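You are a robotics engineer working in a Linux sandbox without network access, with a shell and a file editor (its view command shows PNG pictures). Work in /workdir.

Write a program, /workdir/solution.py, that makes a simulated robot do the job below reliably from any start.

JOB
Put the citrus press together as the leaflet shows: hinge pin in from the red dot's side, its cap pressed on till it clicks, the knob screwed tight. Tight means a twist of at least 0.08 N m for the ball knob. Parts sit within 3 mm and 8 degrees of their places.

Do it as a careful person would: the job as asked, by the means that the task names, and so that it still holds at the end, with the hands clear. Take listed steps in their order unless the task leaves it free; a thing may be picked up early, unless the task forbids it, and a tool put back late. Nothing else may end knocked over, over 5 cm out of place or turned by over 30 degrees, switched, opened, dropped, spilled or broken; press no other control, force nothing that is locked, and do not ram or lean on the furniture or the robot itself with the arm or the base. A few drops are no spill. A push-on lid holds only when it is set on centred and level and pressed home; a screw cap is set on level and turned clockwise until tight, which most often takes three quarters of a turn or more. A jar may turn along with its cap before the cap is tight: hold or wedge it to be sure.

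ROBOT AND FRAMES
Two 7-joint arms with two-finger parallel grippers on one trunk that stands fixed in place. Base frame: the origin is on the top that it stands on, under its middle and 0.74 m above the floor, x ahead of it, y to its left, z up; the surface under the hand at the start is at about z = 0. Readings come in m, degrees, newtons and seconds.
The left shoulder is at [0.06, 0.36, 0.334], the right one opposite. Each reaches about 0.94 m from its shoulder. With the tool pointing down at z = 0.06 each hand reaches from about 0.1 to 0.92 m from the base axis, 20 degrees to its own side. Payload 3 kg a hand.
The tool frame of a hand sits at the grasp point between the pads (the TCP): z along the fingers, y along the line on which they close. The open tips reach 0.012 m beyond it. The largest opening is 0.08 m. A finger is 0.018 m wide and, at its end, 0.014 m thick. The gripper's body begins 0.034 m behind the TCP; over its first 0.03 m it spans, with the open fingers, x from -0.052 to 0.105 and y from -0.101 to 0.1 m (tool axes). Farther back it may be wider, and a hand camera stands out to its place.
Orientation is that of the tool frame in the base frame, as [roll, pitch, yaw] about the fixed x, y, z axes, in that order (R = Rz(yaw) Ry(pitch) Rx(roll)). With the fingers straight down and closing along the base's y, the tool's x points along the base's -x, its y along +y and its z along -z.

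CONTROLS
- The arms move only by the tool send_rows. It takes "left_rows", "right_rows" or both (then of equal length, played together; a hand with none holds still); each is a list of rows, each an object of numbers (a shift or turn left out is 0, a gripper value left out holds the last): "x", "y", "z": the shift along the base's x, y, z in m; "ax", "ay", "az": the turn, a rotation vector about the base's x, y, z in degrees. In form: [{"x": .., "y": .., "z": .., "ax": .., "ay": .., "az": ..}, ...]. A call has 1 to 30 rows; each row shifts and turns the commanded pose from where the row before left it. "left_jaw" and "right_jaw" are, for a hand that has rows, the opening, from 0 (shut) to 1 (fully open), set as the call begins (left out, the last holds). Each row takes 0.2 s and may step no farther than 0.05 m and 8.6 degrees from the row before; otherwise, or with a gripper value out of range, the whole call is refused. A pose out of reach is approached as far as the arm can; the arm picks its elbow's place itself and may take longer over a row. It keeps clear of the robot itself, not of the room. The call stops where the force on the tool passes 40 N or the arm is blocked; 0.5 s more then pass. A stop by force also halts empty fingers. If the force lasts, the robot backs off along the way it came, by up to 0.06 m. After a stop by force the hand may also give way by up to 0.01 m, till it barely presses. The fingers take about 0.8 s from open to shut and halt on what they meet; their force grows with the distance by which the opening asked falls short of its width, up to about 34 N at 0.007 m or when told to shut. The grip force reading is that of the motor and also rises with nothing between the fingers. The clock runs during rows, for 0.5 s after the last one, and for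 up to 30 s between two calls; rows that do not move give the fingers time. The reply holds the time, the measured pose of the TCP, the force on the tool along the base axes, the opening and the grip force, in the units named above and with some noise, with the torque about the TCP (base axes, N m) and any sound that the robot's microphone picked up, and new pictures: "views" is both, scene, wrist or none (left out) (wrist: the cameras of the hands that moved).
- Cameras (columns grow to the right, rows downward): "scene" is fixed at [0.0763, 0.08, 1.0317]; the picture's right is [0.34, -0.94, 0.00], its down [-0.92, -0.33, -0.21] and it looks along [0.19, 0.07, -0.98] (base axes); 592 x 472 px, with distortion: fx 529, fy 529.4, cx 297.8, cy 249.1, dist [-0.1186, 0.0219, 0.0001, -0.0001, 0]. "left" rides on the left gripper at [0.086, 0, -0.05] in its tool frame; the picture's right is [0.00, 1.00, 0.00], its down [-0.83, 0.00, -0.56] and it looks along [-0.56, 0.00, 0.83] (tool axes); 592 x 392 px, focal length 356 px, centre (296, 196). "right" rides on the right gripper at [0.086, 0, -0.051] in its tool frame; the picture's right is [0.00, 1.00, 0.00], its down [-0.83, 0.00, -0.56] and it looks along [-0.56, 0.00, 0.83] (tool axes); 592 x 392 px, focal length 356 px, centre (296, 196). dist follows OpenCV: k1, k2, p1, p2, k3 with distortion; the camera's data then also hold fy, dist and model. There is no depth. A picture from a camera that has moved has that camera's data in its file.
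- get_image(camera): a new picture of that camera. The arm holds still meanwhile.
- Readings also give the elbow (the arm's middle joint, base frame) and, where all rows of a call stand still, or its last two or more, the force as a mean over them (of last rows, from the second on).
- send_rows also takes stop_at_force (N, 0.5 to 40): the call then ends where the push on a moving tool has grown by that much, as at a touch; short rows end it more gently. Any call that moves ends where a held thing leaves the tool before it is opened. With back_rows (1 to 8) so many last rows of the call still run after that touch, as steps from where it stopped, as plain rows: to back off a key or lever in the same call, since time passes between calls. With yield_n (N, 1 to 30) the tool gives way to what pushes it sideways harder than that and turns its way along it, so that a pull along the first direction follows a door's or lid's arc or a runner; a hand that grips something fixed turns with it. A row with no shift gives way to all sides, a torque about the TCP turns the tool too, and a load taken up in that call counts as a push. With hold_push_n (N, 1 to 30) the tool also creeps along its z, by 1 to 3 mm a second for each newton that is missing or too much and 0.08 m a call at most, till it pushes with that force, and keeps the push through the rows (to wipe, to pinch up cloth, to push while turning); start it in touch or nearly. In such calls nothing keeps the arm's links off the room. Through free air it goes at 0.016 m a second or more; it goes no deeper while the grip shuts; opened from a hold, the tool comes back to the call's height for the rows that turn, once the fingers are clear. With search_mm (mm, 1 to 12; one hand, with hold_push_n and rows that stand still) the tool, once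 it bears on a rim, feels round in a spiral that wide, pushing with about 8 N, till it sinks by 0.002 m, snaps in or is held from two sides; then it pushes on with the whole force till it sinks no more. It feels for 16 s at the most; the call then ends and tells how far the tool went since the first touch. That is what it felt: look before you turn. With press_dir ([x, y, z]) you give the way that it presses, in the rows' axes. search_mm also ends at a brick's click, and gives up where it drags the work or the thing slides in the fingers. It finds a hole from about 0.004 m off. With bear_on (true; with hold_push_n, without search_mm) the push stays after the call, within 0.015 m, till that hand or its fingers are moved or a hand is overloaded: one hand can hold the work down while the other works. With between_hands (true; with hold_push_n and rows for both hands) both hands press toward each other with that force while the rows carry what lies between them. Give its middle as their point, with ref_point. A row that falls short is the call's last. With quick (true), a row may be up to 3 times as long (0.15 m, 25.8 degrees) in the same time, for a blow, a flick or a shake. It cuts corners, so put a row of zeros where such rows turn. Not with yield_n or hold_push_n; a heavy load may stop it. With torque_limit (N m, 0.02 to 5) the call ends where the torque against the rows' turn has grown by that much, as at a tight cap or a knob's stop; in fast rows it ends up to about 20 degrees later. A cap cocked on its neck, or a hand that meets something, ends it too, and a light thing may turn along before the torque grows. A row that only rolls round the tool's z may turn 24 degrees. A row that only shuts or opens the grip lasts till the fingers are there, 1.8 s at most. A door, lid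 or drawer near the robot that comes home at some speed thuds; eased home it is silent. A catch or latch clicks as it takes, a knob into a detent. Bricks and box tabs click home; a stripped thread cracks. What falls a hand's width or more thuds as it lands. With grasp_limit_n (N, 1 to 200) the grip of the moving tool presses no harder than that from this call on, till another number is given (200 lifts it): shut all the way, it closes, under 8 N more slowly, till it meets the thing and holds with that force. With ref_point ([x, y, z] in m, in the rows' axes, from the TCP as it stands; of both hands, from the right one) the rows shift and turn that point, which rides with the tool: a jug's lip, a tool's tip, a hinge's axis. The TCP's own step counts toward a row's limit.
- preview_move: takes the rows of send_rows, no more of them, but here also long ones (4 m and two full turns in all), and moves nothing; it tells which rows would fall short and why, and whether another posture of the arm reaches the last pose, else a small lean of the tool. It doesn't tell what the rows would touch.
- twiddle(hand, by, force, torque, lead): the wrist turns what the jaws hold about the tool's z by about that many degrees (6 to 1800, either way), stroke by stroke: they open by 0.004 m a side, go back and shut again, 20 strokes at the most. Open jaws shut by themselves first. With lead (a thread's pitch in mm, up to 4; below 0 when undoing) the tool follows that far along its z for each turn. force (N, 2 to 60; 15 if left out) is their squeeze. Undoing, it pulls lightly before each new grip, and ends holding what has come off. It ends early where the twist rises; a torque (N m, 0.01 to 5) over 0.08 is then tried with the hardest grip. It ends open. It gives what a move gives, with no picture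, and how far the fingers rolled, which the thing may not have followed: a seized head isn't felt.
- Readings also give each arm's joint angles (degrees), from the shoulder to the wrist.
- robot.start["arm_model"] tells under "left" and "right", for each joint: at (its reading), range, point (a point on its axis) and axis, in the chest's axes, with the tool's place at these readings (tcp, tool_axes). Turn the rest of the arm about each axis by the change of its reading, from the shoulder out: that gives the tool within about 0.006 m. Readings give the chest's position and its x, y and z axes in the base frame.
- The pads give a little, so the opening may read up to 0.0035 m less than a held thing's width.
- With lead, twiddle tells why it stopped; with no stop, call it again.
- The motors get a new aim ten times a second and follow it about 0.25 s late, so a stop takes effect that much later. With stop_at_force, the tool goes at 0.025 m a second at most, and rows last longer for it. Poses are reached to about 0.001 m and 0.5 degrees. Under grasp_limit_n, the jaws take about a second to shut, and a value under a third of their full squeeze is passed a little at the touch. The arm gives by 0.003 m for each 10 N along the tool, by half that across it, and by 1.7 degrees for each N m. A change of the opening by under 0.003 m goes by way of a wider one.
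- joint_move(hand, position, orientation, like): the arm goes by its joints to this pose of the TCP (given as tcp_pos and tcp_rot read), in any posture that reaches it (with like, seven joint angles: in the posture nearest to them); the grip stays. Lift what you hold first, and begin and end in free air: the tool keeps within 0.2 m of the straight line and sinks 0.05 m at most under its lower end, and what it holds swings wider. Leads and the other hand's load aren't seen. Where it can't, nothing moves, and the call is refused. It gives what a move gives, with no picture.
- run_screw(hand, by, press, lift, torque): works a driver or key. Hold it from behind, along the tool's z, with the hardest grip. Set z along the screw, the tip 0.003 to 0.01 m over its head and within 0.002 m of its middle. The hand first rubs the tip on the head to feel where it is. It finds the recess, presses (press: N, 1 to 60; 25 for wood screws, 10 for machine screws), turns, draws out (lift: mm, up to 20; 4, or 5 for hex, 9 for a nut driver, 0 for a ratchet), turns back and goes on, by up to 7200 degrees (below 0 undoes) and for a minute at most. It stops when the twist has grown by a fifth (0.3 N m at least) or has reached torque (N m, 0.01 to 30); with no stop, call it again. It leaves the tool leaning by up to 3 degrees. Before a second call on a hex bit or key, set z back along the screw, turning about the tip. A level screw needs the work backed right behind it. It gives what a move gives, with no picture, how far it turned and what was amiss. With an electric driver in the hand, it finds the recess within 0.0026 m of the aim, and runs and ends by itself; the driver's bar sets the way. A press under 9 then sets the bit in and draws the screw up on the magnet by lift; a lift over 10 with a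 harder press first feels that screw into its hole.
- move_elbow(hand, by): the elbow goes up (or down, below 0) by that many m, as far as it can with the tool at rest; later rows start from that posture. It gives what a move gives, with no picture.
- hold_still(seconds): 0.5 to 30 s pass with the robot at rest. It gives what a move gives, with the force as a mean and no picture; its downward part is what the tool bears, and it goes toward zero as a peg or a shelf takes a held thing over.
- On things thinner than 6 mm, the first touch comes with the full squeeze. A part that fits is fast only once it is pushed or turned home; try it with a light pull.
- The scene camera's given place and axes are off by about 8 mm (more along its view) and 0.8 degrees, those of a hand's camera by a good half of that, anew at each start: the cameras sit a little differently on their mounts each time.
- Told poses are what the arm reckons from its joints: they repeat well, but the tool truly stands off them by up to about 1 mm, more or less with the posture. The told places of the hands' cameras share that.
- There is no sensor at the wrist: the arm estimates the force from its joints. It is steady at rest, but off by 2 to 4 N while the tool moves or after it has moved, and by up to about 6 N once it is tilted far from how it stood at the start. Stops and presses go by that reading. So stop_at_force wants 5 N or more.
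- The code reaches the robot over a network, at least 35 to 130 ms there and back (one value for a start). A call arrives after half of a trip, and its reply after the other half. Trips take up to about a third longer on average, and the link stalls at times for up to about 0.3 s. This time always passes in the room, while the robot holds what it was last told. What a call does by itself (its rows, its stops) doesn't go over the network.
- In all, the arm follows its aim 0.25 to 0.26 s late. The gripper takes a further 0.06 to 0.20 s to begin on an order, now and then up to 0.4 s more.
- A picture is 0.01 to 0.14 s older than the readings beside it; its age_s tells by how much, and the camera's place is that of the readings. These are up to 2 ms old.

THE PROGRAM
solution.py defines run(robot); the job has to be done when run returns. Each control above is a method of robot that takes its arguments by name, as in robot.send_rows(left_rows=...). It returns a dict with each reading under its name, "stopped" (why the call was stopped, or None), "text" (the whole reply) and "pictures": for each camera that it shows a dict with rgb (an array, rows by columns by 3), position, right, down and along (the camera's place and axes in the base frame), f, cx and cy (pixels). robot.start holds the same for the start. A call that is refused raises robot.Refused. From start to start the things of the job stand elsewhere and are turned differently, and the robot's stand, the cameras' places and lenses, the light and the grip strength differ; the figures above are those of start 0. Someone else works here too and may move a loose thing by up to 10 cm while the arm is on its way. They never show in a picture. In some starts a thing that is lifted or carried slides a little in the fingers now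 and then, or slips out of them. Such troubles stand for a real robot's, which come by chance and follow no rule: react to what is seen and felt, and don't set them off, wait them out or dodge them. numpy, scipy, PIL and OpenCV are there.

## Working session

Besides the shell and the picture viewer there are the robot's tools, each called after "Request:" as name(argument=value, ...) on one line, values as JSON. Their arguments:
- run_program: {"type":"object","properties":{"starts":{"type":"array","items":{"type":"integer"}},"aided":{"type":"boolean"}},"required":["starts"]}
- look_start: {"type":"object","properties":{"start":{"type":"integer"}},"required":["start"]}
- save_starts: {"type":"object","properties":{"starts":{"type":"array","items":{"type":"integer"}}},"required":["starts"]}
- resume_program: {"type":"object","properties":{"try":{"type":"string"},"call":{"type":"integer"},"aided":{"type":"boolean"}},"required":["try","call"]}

Start 0 reads:
t: 0.0
left_tcp_pos: [0.5224, 0.4427, 0.3478]
left_tcp_rot: [179.9, -0.1, -179.9]
left_ft_force: [0.0, 0.0, 0.0]
left_ft_torque: [0.0, 0.0, 0.0]
left_finger_gap: 0.0799
left_finger_force: 0.1
left_joint angles: [-9.7, -14.0, -0.4, 131.8, -0.3, 62.3, -9.9]
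left_elbow: [0.0629, 0.3611, 0.6612]
right_tcp_pos: [0.4851, 0.0134, 0.3603]
right_tcp_rot: [-180.0, 0.1, -180.0]
right_ft_force: [0.0, 0.0, 0.0]
right_ft_torque: [0.0, 0.0, 0.0]
right_finger_gap: 0.0799
right_finger_force: 0.0
right_joint angles: [36.7, 1.9, 4.6, 111.9, -0.2, 66.1, 41.4]
right_elbow: [0.13, -0.2991, 0.647]
chest position: [0.0001, 0.0, 0.3338]
chest axes: [[1.0, 0.0, 0.0], [0.0, 1.0, 0.0], [0.0, 0.0, 1.0]]
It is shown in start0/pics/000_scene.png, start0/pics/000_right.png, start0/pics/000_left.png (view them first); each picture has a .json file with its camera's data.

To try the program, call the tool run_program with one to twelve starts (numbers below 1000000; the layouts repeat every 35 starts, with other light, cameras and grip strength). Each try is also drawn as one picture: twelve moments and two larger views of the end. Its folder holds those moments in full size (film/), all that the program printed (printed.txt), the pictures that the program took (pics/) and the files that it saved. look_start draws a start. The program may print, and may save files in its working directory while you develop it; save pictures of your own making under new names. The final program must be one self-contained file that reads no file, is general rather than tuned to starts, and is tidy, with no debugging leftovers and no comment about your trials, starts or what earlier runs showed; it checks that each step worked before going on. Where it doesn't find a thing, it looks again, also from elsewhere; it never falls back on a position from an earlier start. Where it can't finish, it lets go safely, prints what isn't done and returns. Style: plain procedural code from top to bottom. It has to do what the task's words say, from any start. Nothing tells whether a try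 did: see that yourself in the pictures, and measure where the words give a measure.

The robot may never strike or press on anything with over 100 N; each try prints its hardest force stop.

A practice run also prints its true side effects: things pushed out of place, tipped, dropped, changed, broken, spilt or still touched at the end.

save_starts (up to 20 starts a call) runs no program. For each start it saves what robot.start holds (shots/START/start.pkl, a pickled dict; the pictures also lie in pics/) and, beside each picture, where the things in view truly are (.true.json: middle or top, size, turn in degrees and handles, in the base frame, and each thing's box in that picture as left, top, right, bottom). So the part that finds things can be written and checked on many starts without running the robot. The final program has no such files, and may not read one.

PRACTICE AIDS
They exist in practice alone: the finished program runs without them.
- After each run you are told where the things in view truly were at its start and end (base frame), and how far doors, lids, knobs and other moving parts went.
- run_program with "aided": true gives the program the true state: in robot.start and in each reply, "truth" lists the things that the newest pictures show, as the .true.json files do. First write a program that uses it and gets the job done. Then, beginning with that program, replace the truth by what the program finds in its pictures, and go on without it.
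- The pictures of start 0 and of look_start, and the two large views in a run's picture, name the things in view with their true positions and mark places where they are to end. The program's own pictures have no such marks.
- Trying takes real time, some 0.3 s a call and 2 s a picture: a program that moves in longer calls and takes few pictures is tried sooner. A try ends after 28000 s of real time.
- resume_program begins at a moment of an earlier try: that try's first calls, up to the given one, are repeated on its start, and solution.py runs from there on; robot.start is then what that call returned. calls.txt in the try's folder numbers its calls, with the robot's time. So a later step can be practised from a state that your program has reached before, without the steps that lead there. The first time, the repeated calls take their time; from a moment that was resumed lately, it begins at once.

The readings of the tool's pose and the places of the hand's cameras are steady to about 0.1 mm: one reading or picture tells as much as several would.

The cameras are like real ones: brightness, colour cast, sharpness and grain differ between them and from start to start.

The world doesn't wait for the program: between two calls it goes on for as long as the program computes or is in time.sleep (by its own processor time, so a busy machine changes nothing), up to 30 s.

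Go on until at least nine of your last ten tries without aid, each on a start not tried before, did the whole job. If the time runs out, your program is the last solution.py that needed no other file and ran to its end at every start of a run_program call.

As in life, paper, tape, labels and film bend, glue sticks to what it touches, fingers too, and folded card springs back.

```bash
cd /workdir && ls -laR . | head -50 && cat start0/pics/*.json && nproc && free -g && python3 -c "import numpy, scipy, cv2, PIL; print(numpy.__version__, scipy.__version__, cv2.__version__, PIL.__version__)"; python3 --version; pip list 2>/dev/null
```

```text
.:
total 16
drwxr-xr-x  4 agent agent 4096 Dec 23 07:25 .
drwxr-xr-x 22 root  root  4096 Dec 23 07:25 ..
drwxr-xr-x  2 agent agent 4096 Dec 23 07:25 pics
drwxr-xr-x  3 agent agent 4096 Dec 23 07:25 start0

./pics:
total 8
drwxr-xr-x 2 agent agent 4096 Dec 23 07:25 .
drwxr-xr-x 4 agent agent 4096 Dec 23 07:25 ..

./start0:
total 12
drwxr-xr-x 3 agent agent 4096 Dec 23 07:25 .
drwxr-xr-x 4 agent agent 4096 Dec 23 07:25 ..
drwxr-xr-x 2 agent agent 4096 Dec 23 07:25 pics

./start0/pics:
total 1080
drwxr-xr-x 2 agent agent   4096 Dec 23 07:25 .
drwxr-xr-x 3 agent agent   4096 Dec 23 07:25 ..
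-rw-r--r-- 1 agent agent    196 Jan  1  1970 000_left.json
-rw-r--r-- 1 agent agent 275800 Jan  1  1970 000_left.png
-rw-r--r-- 1 agent agent    192 Jan  1  1970 000_right.json
-rw-r--r-- 1 agent agent 353383 Jan  1  1970 000_right.png
-rw-r--r-- 1 agent agent    274 Jan  1  1970 000_scene.json
-rw-r--r-- 1 agent agent 449157 Jan  1  1970 000_scene.png
{"position": [0.4376, 0.4423, 0.3984], "right": [-0.0009, 1.0, 0.0023], "down": [0.8276, -0.0005, 0.5614], "along": [0.5614, 0.0025, -0.8276], "f": 356.1, "cx": 296.0, "cy": 196.0, "age_s": 0.021}{"position": [0.3994, 0.0129, 0.4104], "right": [0.0, 1.0, 0.0011], "down": [0.8263, -0.0007, 0.5631], "along": [0.5631, 0.0009, -0.8263], "f": 356.1, "cx": 296.0, "cy": 196.0, "age_s": 0.028}{"position": [0.0763, 0.08, 1.0317], "right": [0.3363, -0.9418, 0.0], "down": [-0.9215, -0.329, -0.2063], "along": [0.1943, 0.0694, -0.9785], "f": 529.0, "cx": 297.8, "cy": 249.1, "fy": 529.4, "dist": [-0.1186, 0.0219, 0.0001, -0.0001, 0], "model": "radial", "age_s": 0.031}2
               total        used        free      shared  buff/cache   available
Mem:               3           0           3           0           0           3
Swap:              0           0           0
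2.3.5 1.16.1 4.12.0 12.3.0
Python 3.13.15
```

View /workdir/start0/pics/000_scene.png

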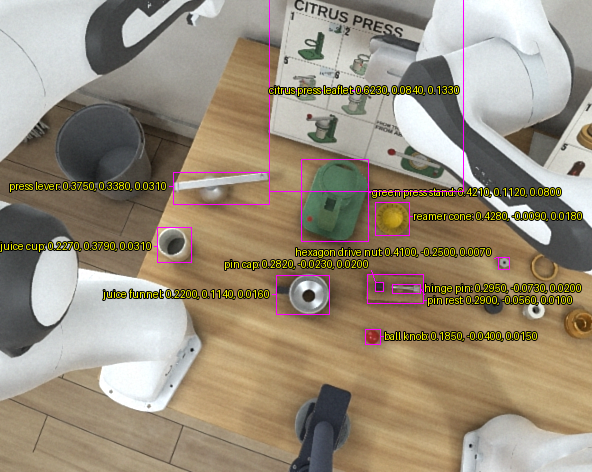

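View /workdir/start0/pics/000_right.png

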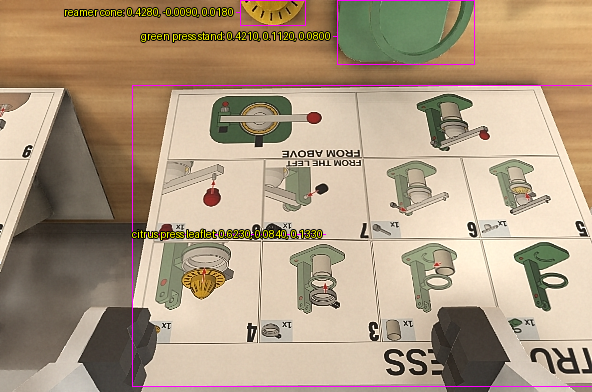

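View /workdir/start0/pics/000_left.png

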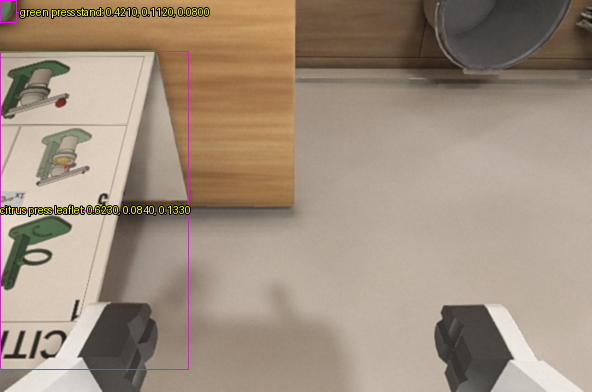

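Request:
save_starts(starts=[0,1,2,3,4,5,6,7,8,9,10,11,12,13,14,15,16,17,18,19])

```text
shots/0: start.pkl, pics/000_scene.true.json, pics/000_right.true.json, pics/000_left.true.json
shots/1: start.pkl, pics/000_scene.true.json, pics/000_right.true.json, pics/000_left.true.json
shots/2: start.pkl, pics/000_scene.true.json, pics/000_right.true.json, pics/000_left.true.json
shots/3: start.pkl, pics/000_scene.true.json, pics/000_right.true.json, pics/000_left.true.json
shots/4: start.pkl, pics/000_scene.true.json, pics/000_right.true.json, pics/000_left.true.json
shots/5: start.pkl, pics/000_scene.true.json, pics/000_right.true.json, pics/000_left.true.json
shots/6: start.pkl, pics/000_scene.true.json, pics/000_right.true.json, pics/000_left.true.json
shots/7: start.pkl, pics/000_scene.true.json, pics/000_right.true.json, pics/000_left.true.json
shots/8: start.pkl, pics/000_scene.true.json, pics/000_right.true.json, pics/000_left.true.json
shots/9: start.pkl, pics/000_scene.true.json, pics/000_right.true.json, pics/000_left.true.json
shots/10: start.pkl, pics/000_scene.true.json, pics/000_right.true.json, pics/000_left.true.json
shots/11: start.pkl, pics/000_scene.true.json, pics/000_right.true.json, pics/000_left.true.json
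shots/12: start.pkl, pics/000_scene.true.json, pics/000_right.true.json, pics/000_left.true.json
start 13: the simulator could not run this start; take another
shots/14: start.pkl, pics/000_scene.true.json, pics/000_right.true.json, pics/000_left.true.json
shots/15: start.pkl, pics/000_scene.true.json, pics/000_right.true.json, pics/000_left.true.json
shots/16: start.pkl, pics/000_scene.true.json, pics/000_right.true.json, pics/000_left.true.json
shots/17: start.pkl, pics/000_scene.true.json, pics/000_right.true.json, pics/000_left.true.json
shots/18: start.pkl, pics/000_scene.true.json, pics/000_right.true.json, pics/000_left.true.json
shots/19: start.pkl, pics/000_scene.true.json, pics/000_right.true.json, pics/000_left.true.json
```

```bash
cd /workdir && ls shots shots/0 shots/0/pics && cat shots/0/pics/000_scene.true.json && python3 -c "
import pickle
d=pickle.load(open('shots/0/start.pkl','rb'))
for k,v in d.items():
    if k=='pictures':
        for c,p in v.items(): print(c,{a:(b if a!='rgb' else b.shape) for a,b in p.items()})
    else: print(k,':',v)
"
```

```text
shots:
0
1
10
11
12
14
15
16
17
18
19
2
3
4
5
6
7
8
9

shots/0:
pics
start.pkl

shots/0/pics:
000_left.json
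000_left.png
000_left.true.json
000_right.json
000_right.png
000_right.true.json
000_scene.json
000_scene.png
000_scene.true.json
{"time_s": 0.0, "things": [{"name": "green press stand", "centre": [0.421, 0.112, 0.08], "size": [0.11, 0.152, 0.159], "yaw": 90.0, "tilt": 0, "foot_top_z": [0.0, 0.159], "box": [301, 159, 368, 241]}, {"name": "juice cup", "centre": [0.227, 0.379, 0.031], "size": [0.056, 0.056, 0.062], "yaw": 143.0, "tilt": 0, "foot_top_z": [0.0, 0.062], "box": [157, 227, 191, 262]}, {"name": "juice funnel", "centre": [0.22, 0.114, 0.016], "size": [0.102, 0.076, 0.032], "yaw": 100.0, "tilt": 0, "foot_top_z": [0.0, 0.032], "box": [276, 275, 329, 314]}, {"name": "reamer cone", "centre": [0.428, -0.009, 0.018], "size": [0.069, 0.069, 0.036], "yaw": -164.0, "tilt": 0, "foot_top_z": [0.0, 0.036], "box": [375, 202, 409, 235]}, {"name": "press lever", "centre": [0.375, 0.338, 0.031], "size": [0.057, 0.189, 0.062], "yaw": 25.0, "tilt": 0, "foot_top_z": [0.0, 0.062], "box": [173, 172, 269, 204]}, {"name": "hinge pin", "centre": [0.295, -0.073, 0.02], "size": [0.016, 0.016, 0.054], "yaw": -64.0, "tilt": 90, "foot_top_z": [0.012, 0.028], "box": [392, 284, 420, 293]}, {"name": "pin cap", "centre": [0.282, -0.023, 0.02], "size": [0.016, 0.016, 0.014], "yaw": 82.0, "tilt": 90, "foot_top_z": [0.012, 0.028], "box": [375, 282, 383, 291]}, {"name": "ball knob", "centre": [0.185, -0.04, 0.015], "size": [0.028, 0.028, 0.03], "yaw": -127.0, "tilt": 0, "foot_top_z": [0.0, 0.03], "box": [365, 329, 380, 344]}, {"name": "citrus press leaflet", "centre": [0.623, 0.084, 0.133], "size": [0.42, 0.193, 0.265], "yaw": -89.0, "tilt": 0, "foot_top_z": [0.0, 0.265], "box": [269, -8, 463, 191]}, {"name": "pin rest", "centre": [0.29, -0.056, 0.01], "size": [0.11, 0.05, 0.02], "yaw": -75.0, "tilt":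 0, "foot_top_z": [0.0, 0.021], "box": [367, 274, 423, 303]}, {"name": "hexagon drive nut", "centre": [0.41, -0.25, 0.007], "size": [0.019, 0.022, 0.014], "yaw": -80.0, "tilt": 0, "foot_top_z": [0.0, 0.014], "box": [498, 257, 509, 269]}]}stopped : None
text : t: 0.0
left_tcp_pos: [0.5224, 0.4427, 0.3478]
left_tcp_rot: [179.9, -0.1, -179.9]
left_ft_force: [0.0, 0.0, 0.0]
left_ft_torque: [0.0, 0.0, 0.0]
left_finger_gap: 0.0799
left_finger_force: 0.1
left_joint angles: [-9.7, -14.0, -0.4, 131.8, -0.3, 62.3, -9.9]
left_elbow: [0.0629, 0.3611, 0.6612]
right_tcp_pos: [0.4851, 0.0134, 0.3603]
right_tcp_rot: [-180.0, 0.1, -180.0]
right_ft_force: [0.0, 0.0, 0.0]
right_ft_torque: [0.0, 0.0, 0.0]
right_finger_gap: 0.0799
right_finger_force: 0.0
right_joint angles: [36.7, 1.9, 4.6, 111.9, -0.2, 66.1, 41.4]
right_elbow: [0.13, -0.2991, 0.647]
chest position: [0.0001, 0.0, 0.3338]
chest axes: [[1.0, 0.0, 0.0], [0.0, 1.0, 0.0], [0.0, 0.0, 1.0]]
t : 0.0
left_tcp_pos : [0.5224, 0.4427, 0.3478]
left_tcp_rot : [179.9, -0.1, -179.9]
left_ft_force : [0.0, 0.0, 0.0]
left_ft_torque : [0.0, 0.0, 0.0]
left_finger_gap : 0.0799
left_finger_force : 0.1
left_joint angles : [-9.7, -14.0, -0.4, 131.8, -0.3, 62.3, -9.9]
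left_elbow : [0.0629, 0.3611, 0.6612]
right_tcp_pos : [0.4851, 0.0134, 0.3603]
right_tcp_rot : [-180.0, 0.1, -180.0]
right_ft_force : [0.0, 0.0, 0.0]
right_ft_torque : [0.0, 0.0, 0.0]
right_finger_gap : 0.0799
right_finger_force : 0.0
right_joint angles : [36.7, 1.9, 4.6, 111.9, -0.2, 66.1, 41.4]
right_elbow : [0.13, -0.2991, 0.647]
chest position : [0.0001, 0.0, 0.3338]
chest axes : [[1.0, 0.0, 0.0], [0.0, 1.0, 0.0], [0.0, 0.0, 1.0]]
scene {'position': array([0.0763, 0.08  , 1.0317]), 'right': array([ 0.3363, -0.9418,  0.    ]), 'down': array([-0.9215, -0.329 , -0.2063]), 'along': array([ 0.1943,  0.0694, -0.9785]), 'f': 529.0, 'cx': 297.8, 'cy': 249.1, 'fy': 529.4, 'dist': array([-1.186e-01,  2.190e-02,  1.000e-04, -1.000e-04,  0.000e+00]), 'model': 'radial', 'age_s': 0.031, 'rgb': (472, 592, 3)}
right {'position': array([0.3994, 0.0129, 0.4104]), 'right': array([0.    , 1.    , 0.0011]), 'down': array([ 8.263e-01, -7.000e-04,  5.631e-01]), 'along': array([ 0.5631,  0.0009, -0.8263]), 'f': 356.1, 'cx': 296.0, 'cy': 196.0, 'age_s': 0.028, 'rgb': (392, 592, 3)}
left {'position': array([0.4376, 0.4423, 0.3984]), 'right': array([-9.0e-04,  1.0e+00,  2.3e-03]), 'down': array([ 8.276e-01, -5.000e-04,  5.614e-01]), 'along': array([ 0.5614,  0.0025, -0.8276]), 'f': 356.1, 'cx': 296.0, 'cy': 196.0, 'age_s': 0.021, 'rgb': (392, 592, 3)}
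arm_model : {'left': {'at': [-9.72, -14.02, -0.36, 131.75, -0.25, 62.3, -9.86], 'range': [[-164.0, 164.0], [-99.0, 99.0], [-164.0, 164.0], [6.0, 174.0], [-164.0, 164.0], [-33.0, 179.0], [-209.0, 119.0]], 'point': [[0.06, 0.36, 0.0], [0.06, 0.36, 0.0], [-0.0154, 0.3471, 0.3066], [0.0634, 0.3611, 0.3266], [0.4358, 0.4271, 0.2209], [0.4358, 0.4271, 0.2209], [0.5224, 0.4425, 0.1139]], 'axis': [[0.0, 0.0, -1.0], [-0.1688, 0.9857, 0.0], [0.2388, 0.0409, -0.9702], [-0.1748, 0.9846, -0.0015], [-0.8716, -0.154, 0.4654], [-0.1728, 0.985, 0.0023], [0.001, -0.0022, 1.0]], 'slides': [False, False, False, False, False, False, False], 'tcp': [0.5223, 0.4427, 0.0139], 'tool_axes': [[-1.0, -0.0015, 0.001], [-0.0015, 1.0, 0.0022], [-0.001, 0.0022, -1.0]]}, 'right': {'at': [36.72, 1.93, 4.64, 111.94, -0.18, 66.06, 41.4], 'range': [[-164.0, 164.0], [-99.0, 99.0], [-164.0, 164.0], [6.0, 174.0], [-164.0, 164.0], [-33.0, 179.0], [-209.0, 119.0]], 'point': [[0.06, -0.36, 0.0], [0.06, -0.36, 0.0], [0.0685, -0.3536, 0.3159], [0.1304, -0.2992, 0.3131], [0.4189, -0.0449, 0.2332], [0.4189, -0.0449, 0.2332], [0.485, 0.0134, 0.1263]], 'axis': [[0.0, 0.0, 1.0], [-0.5979, 0.8016, 0.0], [0.027, 0.0201, 0.9994], [-0.6607, 0.7506, 0.0027], [0.6858, 0.6051, -0.4045], [-0.6617, 0.7498, -0.0002], [0.0011, 0.0007, -1.0]], 'slides': [False, False, False, False, False, False, False], 'tcp': [0.4851, 0.0135, 0.0263], 'tool_axes': [[-1.0, -0.0004, -0.0011], [-0.0004, 1.0, 0.0007], [0.0011, 0.0007, -1.0]]}}
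```

Request:
save_starts(starts=[20,21,22,23,24,25,26,27,28,29,30,31,32,33,34,48])

```text
shots/20: start.pkl, pics/000_scene.true.json, pics/000_right.true.json, pics/000_left.true.json
shots/21: start.pkl, pics/000_scene.true.json, pics/000_right.true.json, pics/000_left.true.json
shots/22: start.pkl, pics/000_scene.true.json, pics/000_right.true.json, pics/000_left.true.json
shots/23: start.pkl, pics/000_scene.true.json, pics/000_right.true.json, pics/000_left.true.json
shots/24: start.pkl, pics/000_scene.true.json, pics/000_right.true.json, pics/000_left.true.json
shots/25: start.pkl, pics/000_scene.true.json, pics/000_right.true.json, pics/000_left.true.json
shots/26: start.pkl, pics/000_scene.true.json, pics/000_right.true.json, pics/000_left.true.json
shots/27: start.pkl, pics/000_scene.true.json, pics/000_right.true.json, pics/000_left.true.json
shots/28: start.pkl, pics/000_scene.true.json, pics/000_right.true.json, pics/000_left.true.json
shots/29: start.pkl, pics/000_scene.true.json, pics/000_right.true.json, pics/000_left.true.json
shots/30: start.pkl, pics/000_scene.true.json, pics/000_right.true.json, pics/000_left.true.json
shots/31: start.pkl, pics/000_scene.true.json, pics/000_right.true.json, pics/000_left.true.json
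shots/32: start.pkl, pics/000_scene.true.json, pics/000_right.true.json, pics/000_left.true.json
shots/33: start.pkl, pics/000_scene.true.json, pics/000_right.true.json, pics/000_left.true.json
shots/34: start.pkl, pics/000_scene.true.json, pics/000_right.true.json, pics/000_left.true.json
start 48: the simulator could not run this start; take another
```

```bash
cd /workdir && mkdir -p dev && cat > dev/montage.py <<'E'
import sys, numpy as np
from PIL import Image, ImageDraw
def montage(files, out, cols=3, scale=1.0, labels=None):
    ims=[Image.open(f).convert('RGB') if isinstance(f,str) else f for f in files]
    w=max(i.width for i in ims); h=max(i.height for i in ims)
    w=int(w*scale);h=int(h*scale)
    rows=(len(ims)+cols-1)//cols
    M=Image.new('RGB',(w*cols,h*rows))
    for k,i in enumerate(ims):
        i=i.resize((int(i.width*scale),int(i.height*scale)),Image.LANCZOS)
        d=ImageDraw.Draw(i); d.text((3,3),str(labels[k]) if labels else (files[k][-28:] if isinstance(files[k],str) else ''),fill=(255,255,0))
        M.paste(i,((k%cols)*w,(k//cols)*h))
    M.save(out)
if __name__=='__main__':
    montage(sys.argv[4:],sys.argv[1],int(sys.argv[2]),float(sys.argv[3]))
E
python3 dev/montage.py dev/m1.png 3 1 shots/{0,1,2,3,4,5,6,7,8}/pics/000_scene.png
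python3 dev/montage.py dev/m2.png 3 1 shots/{0,1,2,3,4,5,6,7,8}/pics/000_right.png
python3 - <<'E'
import json,glob
for s in range(35):
    try: T=json.load(open(f'shots/{s}/pics/000_scene.true.json'))['things']
    except: continue
    print(s)
    for t in T: print('   ',t['name'],t['centre'],t['size'],t['yaw'],t['tilt'])
    if s>8: break
E
```

```text
0
    green press stand [0.421, 0.112, 0.08] [0.11, 0.152, 0.159] 90.0 0
    juice cup [0.227, 0.379, 0.031] [0.056, 0.056, 0.062] 143.0 0
    juice funnel [0.22, 0.114, 0.016] [0.102, 0.076, 0.032] 100.0 0
    reamer cone [0.428, -0.009, 0.018] [0.069, 0.069, 0.036] -164.0 0
    press lever [0.375, 0.338, 0.031] [0.057, 0.189, 0.062] 25.0 0
    hinge pin [0.295, -0.073, 0.02] [0.016, 0.016, 0.054] -64.0 90
    pin cap [0.282, -0.023, 0.02] [0.016, 0.016, 0.014] 82.0 90
    ball knob [0.185, -0.04, 0.015] [0.028, 0.028, 0.03] -127.0 0
    citrus press leaflet [0.623, 0.084, 0.133] [0.42, 0.193, 0.265] -89.0 0
    pin rest [0.29, -0.056, 0.01] [0.11, 0.05, 0.02] -75.0 0
    hexagon drive nut [0.41, -0.25, 0.007] [0.019, 0.022, 0.014] -80.0 0
1
    green press stand [0.399, 0.197, 0.08] [0.11, 0.152, 0.159] -74.0 0
    juice cup [0.184, 0.393, 0.031] [0.056, 0.056, 0.062] 179.0 0
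    juice funnel [0.415, 0.34, 0.016] [0.102, 0.076, 0.032] 95.0 0
    reamer cone [0.217, 0.05, 0.018] [0.069, 0.069, 0.036] -27.0 0
    press lever [0.279, 0.391, 0.031] [0.057, 0.189, 0.062] 9.0 0
    hinge pin [0.364, -0.006, 0.02] [0.016, 0.016, 0.054] -57.0 90
    pin cap [0.345, 0.043, 0.02] [0.016, 0.016, 0.014] 89.0 90
    ball knob [0.261, 0.2, 0.015] [0.028, 0.028, 0.03] 12.0 0
    salt mill leaflet [0.622, -0.363, 0.133] [0.42, 0.193, 0.265] -91.0 0
    mill spindle [0.455, -0.416, 0.027] [0.02, 0.02, 0.163] -90.0 90
    spindle rest [0.455, -0.457, 0.014] [0.205, 0.04, 0.028] -90.0 0
    brass band [0.43, -0.235, 0.004] [0.053, 0.053, 0.008] -90.0 0
    citrus press leaflet [0.622, 0.243, 0.133] [0.42, 0.193, 0.265] -90.0 0
    hexagon drive nut [0.41, -0.15, 0.007] [0.019, 0.022, 0.014] -80.0 0
    mill foot [0.34, -0.33, 0.015] [0.058, 0.058, 0.03] -90.0 0
    mill head [0.335, -0.435, 0.019] [0.056, 0.056, 0.037] -90.0 0
2
    green press stand [0.365, 0.42, 0.08] [0.11, 0.152, 0.159] -107.0 0
    juice cup [0.221, 0.41, 0.031] [0.056, 0.056, 0.062] -139.0 0
    juice funnel [0.316, 0.653, 0.016] [0.102, 0.076, 0.032] 171.0 0
    press lever [0.107, 0.651, 0.031] [0.057, 0.189, 0.062] -67.0 0
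    hinge pin [0.309, 0.218, 0.02] [0.016, 0.016, 0.054] -84.0 90
    pin cap [0.314, 0.27, 0.02] [0.016, 0.016, 0.014] 62.0 90
    ball knob [0.122, 0.493, 0.015] [0.028, 0.028, 0.03] 177.0 0
    salt mill leaflet [0.574, -0.16, 0.133] [0.42, 0.193, 0.265] -90.0 0
    hexagon drive nut [0.36, 0.05, 0.007] [0.019, 0.022, 0.014] -80.0 0
    brass band [0.38, -0.035, 0.004] [0.053, 0.053, 0.008] -90.0 0
    citrus press leaflet [0.572, 0.438, 0.133] [0.42, 0.193, 0.265] -89.0 0
    pin rest [0.311, 0.236, 0.01] [0.11, 0.05, 0.02] -96.0 0
    guide bush [0.27, 0.05, 0.009] [0.035, 0.035, 0.018] -90.0 0
    burr ring [0.285, -0.03, 0.014] [0.041, 0.032, 0.028] -55.0 0
3
    green press stand [0.312, 0.269, 0.08] [0.11, 0.152, 0.159] 101.0 0
    juice cup [0.19, 0.416, 0.031] [0.056, 0.056, 0.062] -58.0 0
    juice funnel [0.348, 0.484, 0.016] [0.102, 0.076, 0.032] -18.0 0
    reamer cone [0.16, 0.152, 0.018] [0.069, 0.069, 0.036] -87.0 0
    press lever [0.36, 0.385, 0.031] [0.057, 0.189, 0.062] -90.0 0
    hinge pin [0.319, 0.048, 0.02] [0.016, 0.016, 0.054] -58.0 90
    pin cap [0.3, 0.097, 0.02] [0.016, 0.016, 0.014] 88.0 90
    ball knob [0.477, 0.21, 0.015] [0.028, 0.028, 0.03] 97.0 0
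    citrus press leaflet [0.624, 0.313, 0.133] [0.42, 0.193, 0.265] -93.0 0
    pin rest [0.312, 0.065, 0.01] [0.11, 0.05, 0.02] -69.0 0
    hexagon drive nut [0.41, -0.1, 0.007] [0.019, 0.022, 0.014] -80.0 0
    guide bush [0.32, -0.1, 0.009] [0.035, 0.035, 0.018] -90.0 0
    brass band [0.43, -0.185, 0.004] [0.053, 0.053, 0.008] -90.0 0
4
    green press stand [0.381, 0.451, 0.08] [0.11, 0.152, 0.159] -86.0 0
    juice cup [0.372, 0.721, 0.031] [0.056, 0.056, 0.062] -9.0 0
    juice funnel [0.416, 0.605, 0.016] [0.102, 0.076, 0.032] 124.0 0
    reamer cone [0.228, 0.374, 0.018] [0.069, 0.069, 0.036] 130.0 0
    press lever [0.179, 0.62, 0.031] [0.057, 0.189, 0.062] 143.0 0
    hinge pin [0.437, 0.22, 0.02] [0.016, 0.016, 0.054] -71.0 90
    pin cap [0.43, 0.272, 0.02] [0.016, 0.016, 0.014] 75.0 90
    ball knob [0.262, 0.271, 0.015] [0.028, 0.028, 0.03] 125.0 0
    citrus press leaflet [0.599, 0.469, 0.133] [0.42, 0.193, 0.265] -90.0 0
    salt mill leaflet [0.624, -0.11, 0.133] [0.42, 0.193, 0.265] -90.0 0
    brass band [0.43, 0.015, 0.004] [0.053, 0.053, 0.008] -90.0 0
    hexagon drive nut [0.41, 0.1, 0.007] [0.019, 0.022, 0.014] -80.0 0
    burr ring [0.335, 0.02, 0.014] [0.041, 0.032, 0.028] -55.0 0
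    mill foot [0.34, -0.08, 0.015] [0.058, 0.058, 0.03] -90.0 0
    guide bush [0.32, 0.1, 0.009] [0.035, 0.035, 0.018] -90.0 0
    mill spindle [0.455, -0.166, 0.027] [0.02, 0.02, 0.163] -90.0 90
5
    green press stand [0.159, 0.153, 0.08] [0.11, 0.152, 0.159] 92.0 0
    juice cup [0.024, 0.19, 0.031] [0.056, 0.056, 0.062] -62.0 0
    juice funnel [0.379, 0.13, 0.016] [0.102, 0.076, 0.032] -106.0 0
    reamer cone [0.404, -0.04, 0.018] [0.069, 0.069, 0.036] -86.0 0
    press lever [0.314, 0.326, 0.031] [0.057, 0.189, 0.062] 49.0 0
    hinge pin [0.29, -0.034, 0.02] [0.016, 0.016, 0.054] -107.0 90
    pin cap [0.314, 0.012, 0.02] [0.016, 0.016, 0.014] 39.0 90
    ball knob [0.385, -0.2, 0.015] [0.028, 0.028, 0.03] -77.0 0
    citrus press leaflet [0.559, 0.202, 0.133] [0.42, 0.193, 0.265] -89.0 0
    pin rest [0.298, -0.018, 0.01] [0.11, 0.05, 0.02] -118.0 0
6
    green press stand [0.234, 0.119, 0.08] [0.11, 0.152, 0.159] -80.0 0
    juice cup [0.223, 0.319, 0.031] [0.056, 0.056, 0.062] 180.0 0
    juice funnel [0.326, 0.368, 0.016] [0.102, 0.076, 0.032] 173.0 0
    reamer cone [0.375, 0.077, 0.018] [0.069, 0.069, 0.036] -92.0 0
    press lever [0.366, 0.258, 0.031] [0.057, 0.189, 0.062] -95.0 0
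    hinge pin [0.336, -0.098, 0.02] [0.016, 0.016, 0.054] -81.0 90
    pin cap [0.338, -0.046, 0.02] [0.016, 0.016, 0.014] 65.0 90
    ball knob [0.393, 0.161, 0.015] [0.028, 0.028, 0.03] -160.0 0
    citrus press leaflet [0.592, 0.087, 0.133] [0.42, 0.193, 0.265] -89.0 0
    pin rest [0.337, -0.08, 0.01] [0.11, 0.05, 0.02] -92.0 0
7
    green press stand [0.37, 0.081, 0.08] [0.11, 0.152, 0.159] -93.0 0
    juice cup [0.186, 0.336, 0.031] [0.056, 0.056, 0.062] 91.0 0
    juice funnel [0.349, 0.353, 0.016] [0.102, 0.076, 0.032] 16.0 0
    reamer cone [0.198, -0.067, 0.018] [0.069, 0.069, 0.036] -114.0 0
    press lever [0.303, 0.236, 0.031] [0.057, 0.189, 0.062] -85.0 0
    hinge pin [0.362, -0.091, 0.02] [0.016, 0.016, 0.054] -90.0 90
    pin cap [0.372, -0.04, 0.02] [0.016, 0.016, 0.014] 56.0 90
    ball knob [0.085, 0.182, 0.015] [0.028, 0.028, 0.03] -47.0 0
    salt mill leaflet [0.574, -0.46, 0.133] [0.42, 0.193, 0.265] -90.0 0
    citrus press leaflet [0.565, 0.173, 0.133] [0.42, 0.193, 0.265] -91.0 0
    brass band [0.38, -0.335, 0.004] [0.053, 0.053, 0.008] -90.0 0
    mill spindle [0.405, -0.516, 0.027] [0.02, 0.02, 0.163] -90.0 90
    hexagon drive nut [0.36, -0.25, 0.007] [0.019, 0.022, 0.014] -80.0 0
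    spindle rest [0.405, -0.557, 0.014] [0.205, 0.04, 0.028] -90.0 0
    burr ring [0.285, -0.33, 0.014] [0.041, 0.032, 0.028] -55.0 0
    mill foot [0.29, -0.43, 0.015] [0.058, 0.058, 0.03] -90.0 0
8
    green press stand [0.352, 0.083, 0.08] [0.11, 0.152, 0.159] -89.0 0
    juice cup [0.163, 0.239, 0.031] [0.056, 0.056, 0.062] -3.0 0
    juice funnel [0.389, 0.333, 0.016] [0.102, 0.076, 0.032] -15.0 0
    reamer cone [0.169, 0.133, 0.018] [0.069, 0.069, 0.036] -107.0 0
    press lever [0.339, 0.212, 0.031] [0.057, 0.189, 0.062] 77.0 0
    hinge pin [0.24, -0.085, 0.02] [0.016, 0.016, 0.054] -92.0 90
    pin cap [0.252, -0.034, 0.02] [0.016, 0.016, 0.014] 54.0 90
    ball knob [0.38, -0.058, 0.015] [0.028, 0.028, 0.03] -158.0 0
    citrus press leaflet [0.557, 0.045, 0.133] [0.42, 0.193, 0.265] -89.0 0
    pin rest [0.244, -0.067, 0.01] [0.11, 0.05, 0.02] -103.0 0
    hexagon drive nut [0.36, -0.25, 0.007] [0.019, 0.022, 0.014] -80.0 0
    guide bush [0.27, -0.25, 0.009] [0.035, 0.035, 0.018] -90.0 0
9
    green press stand [0.426, 0.146, 0.08] [0.11, 0.152, 0.159] -91.0 0
    juice cup [0.178, 0.442, 0.031] [0.056, 0.056, 0.062] 153.0 0
    juice funnel [0.413, 0.357, 0.016] [0.102, 0.076, 0.032] 8.0 0
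    reamer cone [0.262, 0.11, 0.018] [0.069, 0.069, 0.036] -120.0 0
    press lever [0.368, 0.259, 0.031] [0.057, 0.189, 0.062] -93.0 0
    hinge pin [0.46, -0.01, 0.02] [0.016, 0.016, 0.054] -72.0 90
    pin cap [0.454, 0.042, 0.02] [0.016, 0.016, 0.014] 74.0 90
    ball knob [0.221, -0.081, 0.015] [0.028, 0.028, 0.03] -75.0 0
    citrus press leaflet [0.624, 0.19, 0.133] [0.42, 0.193, 0.265] -90.0 0
    pin rest [0.458, 0.008, 0.01] [0.11, 0.05, 0.02] -83.0 0
    hexagon drive nut [0.41, -0.2, 0.007] [0.019, 0.022, 0.014] -80.0 0
    guide bush [0.32, -0.2, 0.009] [0.035, 0.035, 0.018] -90.0 0
```

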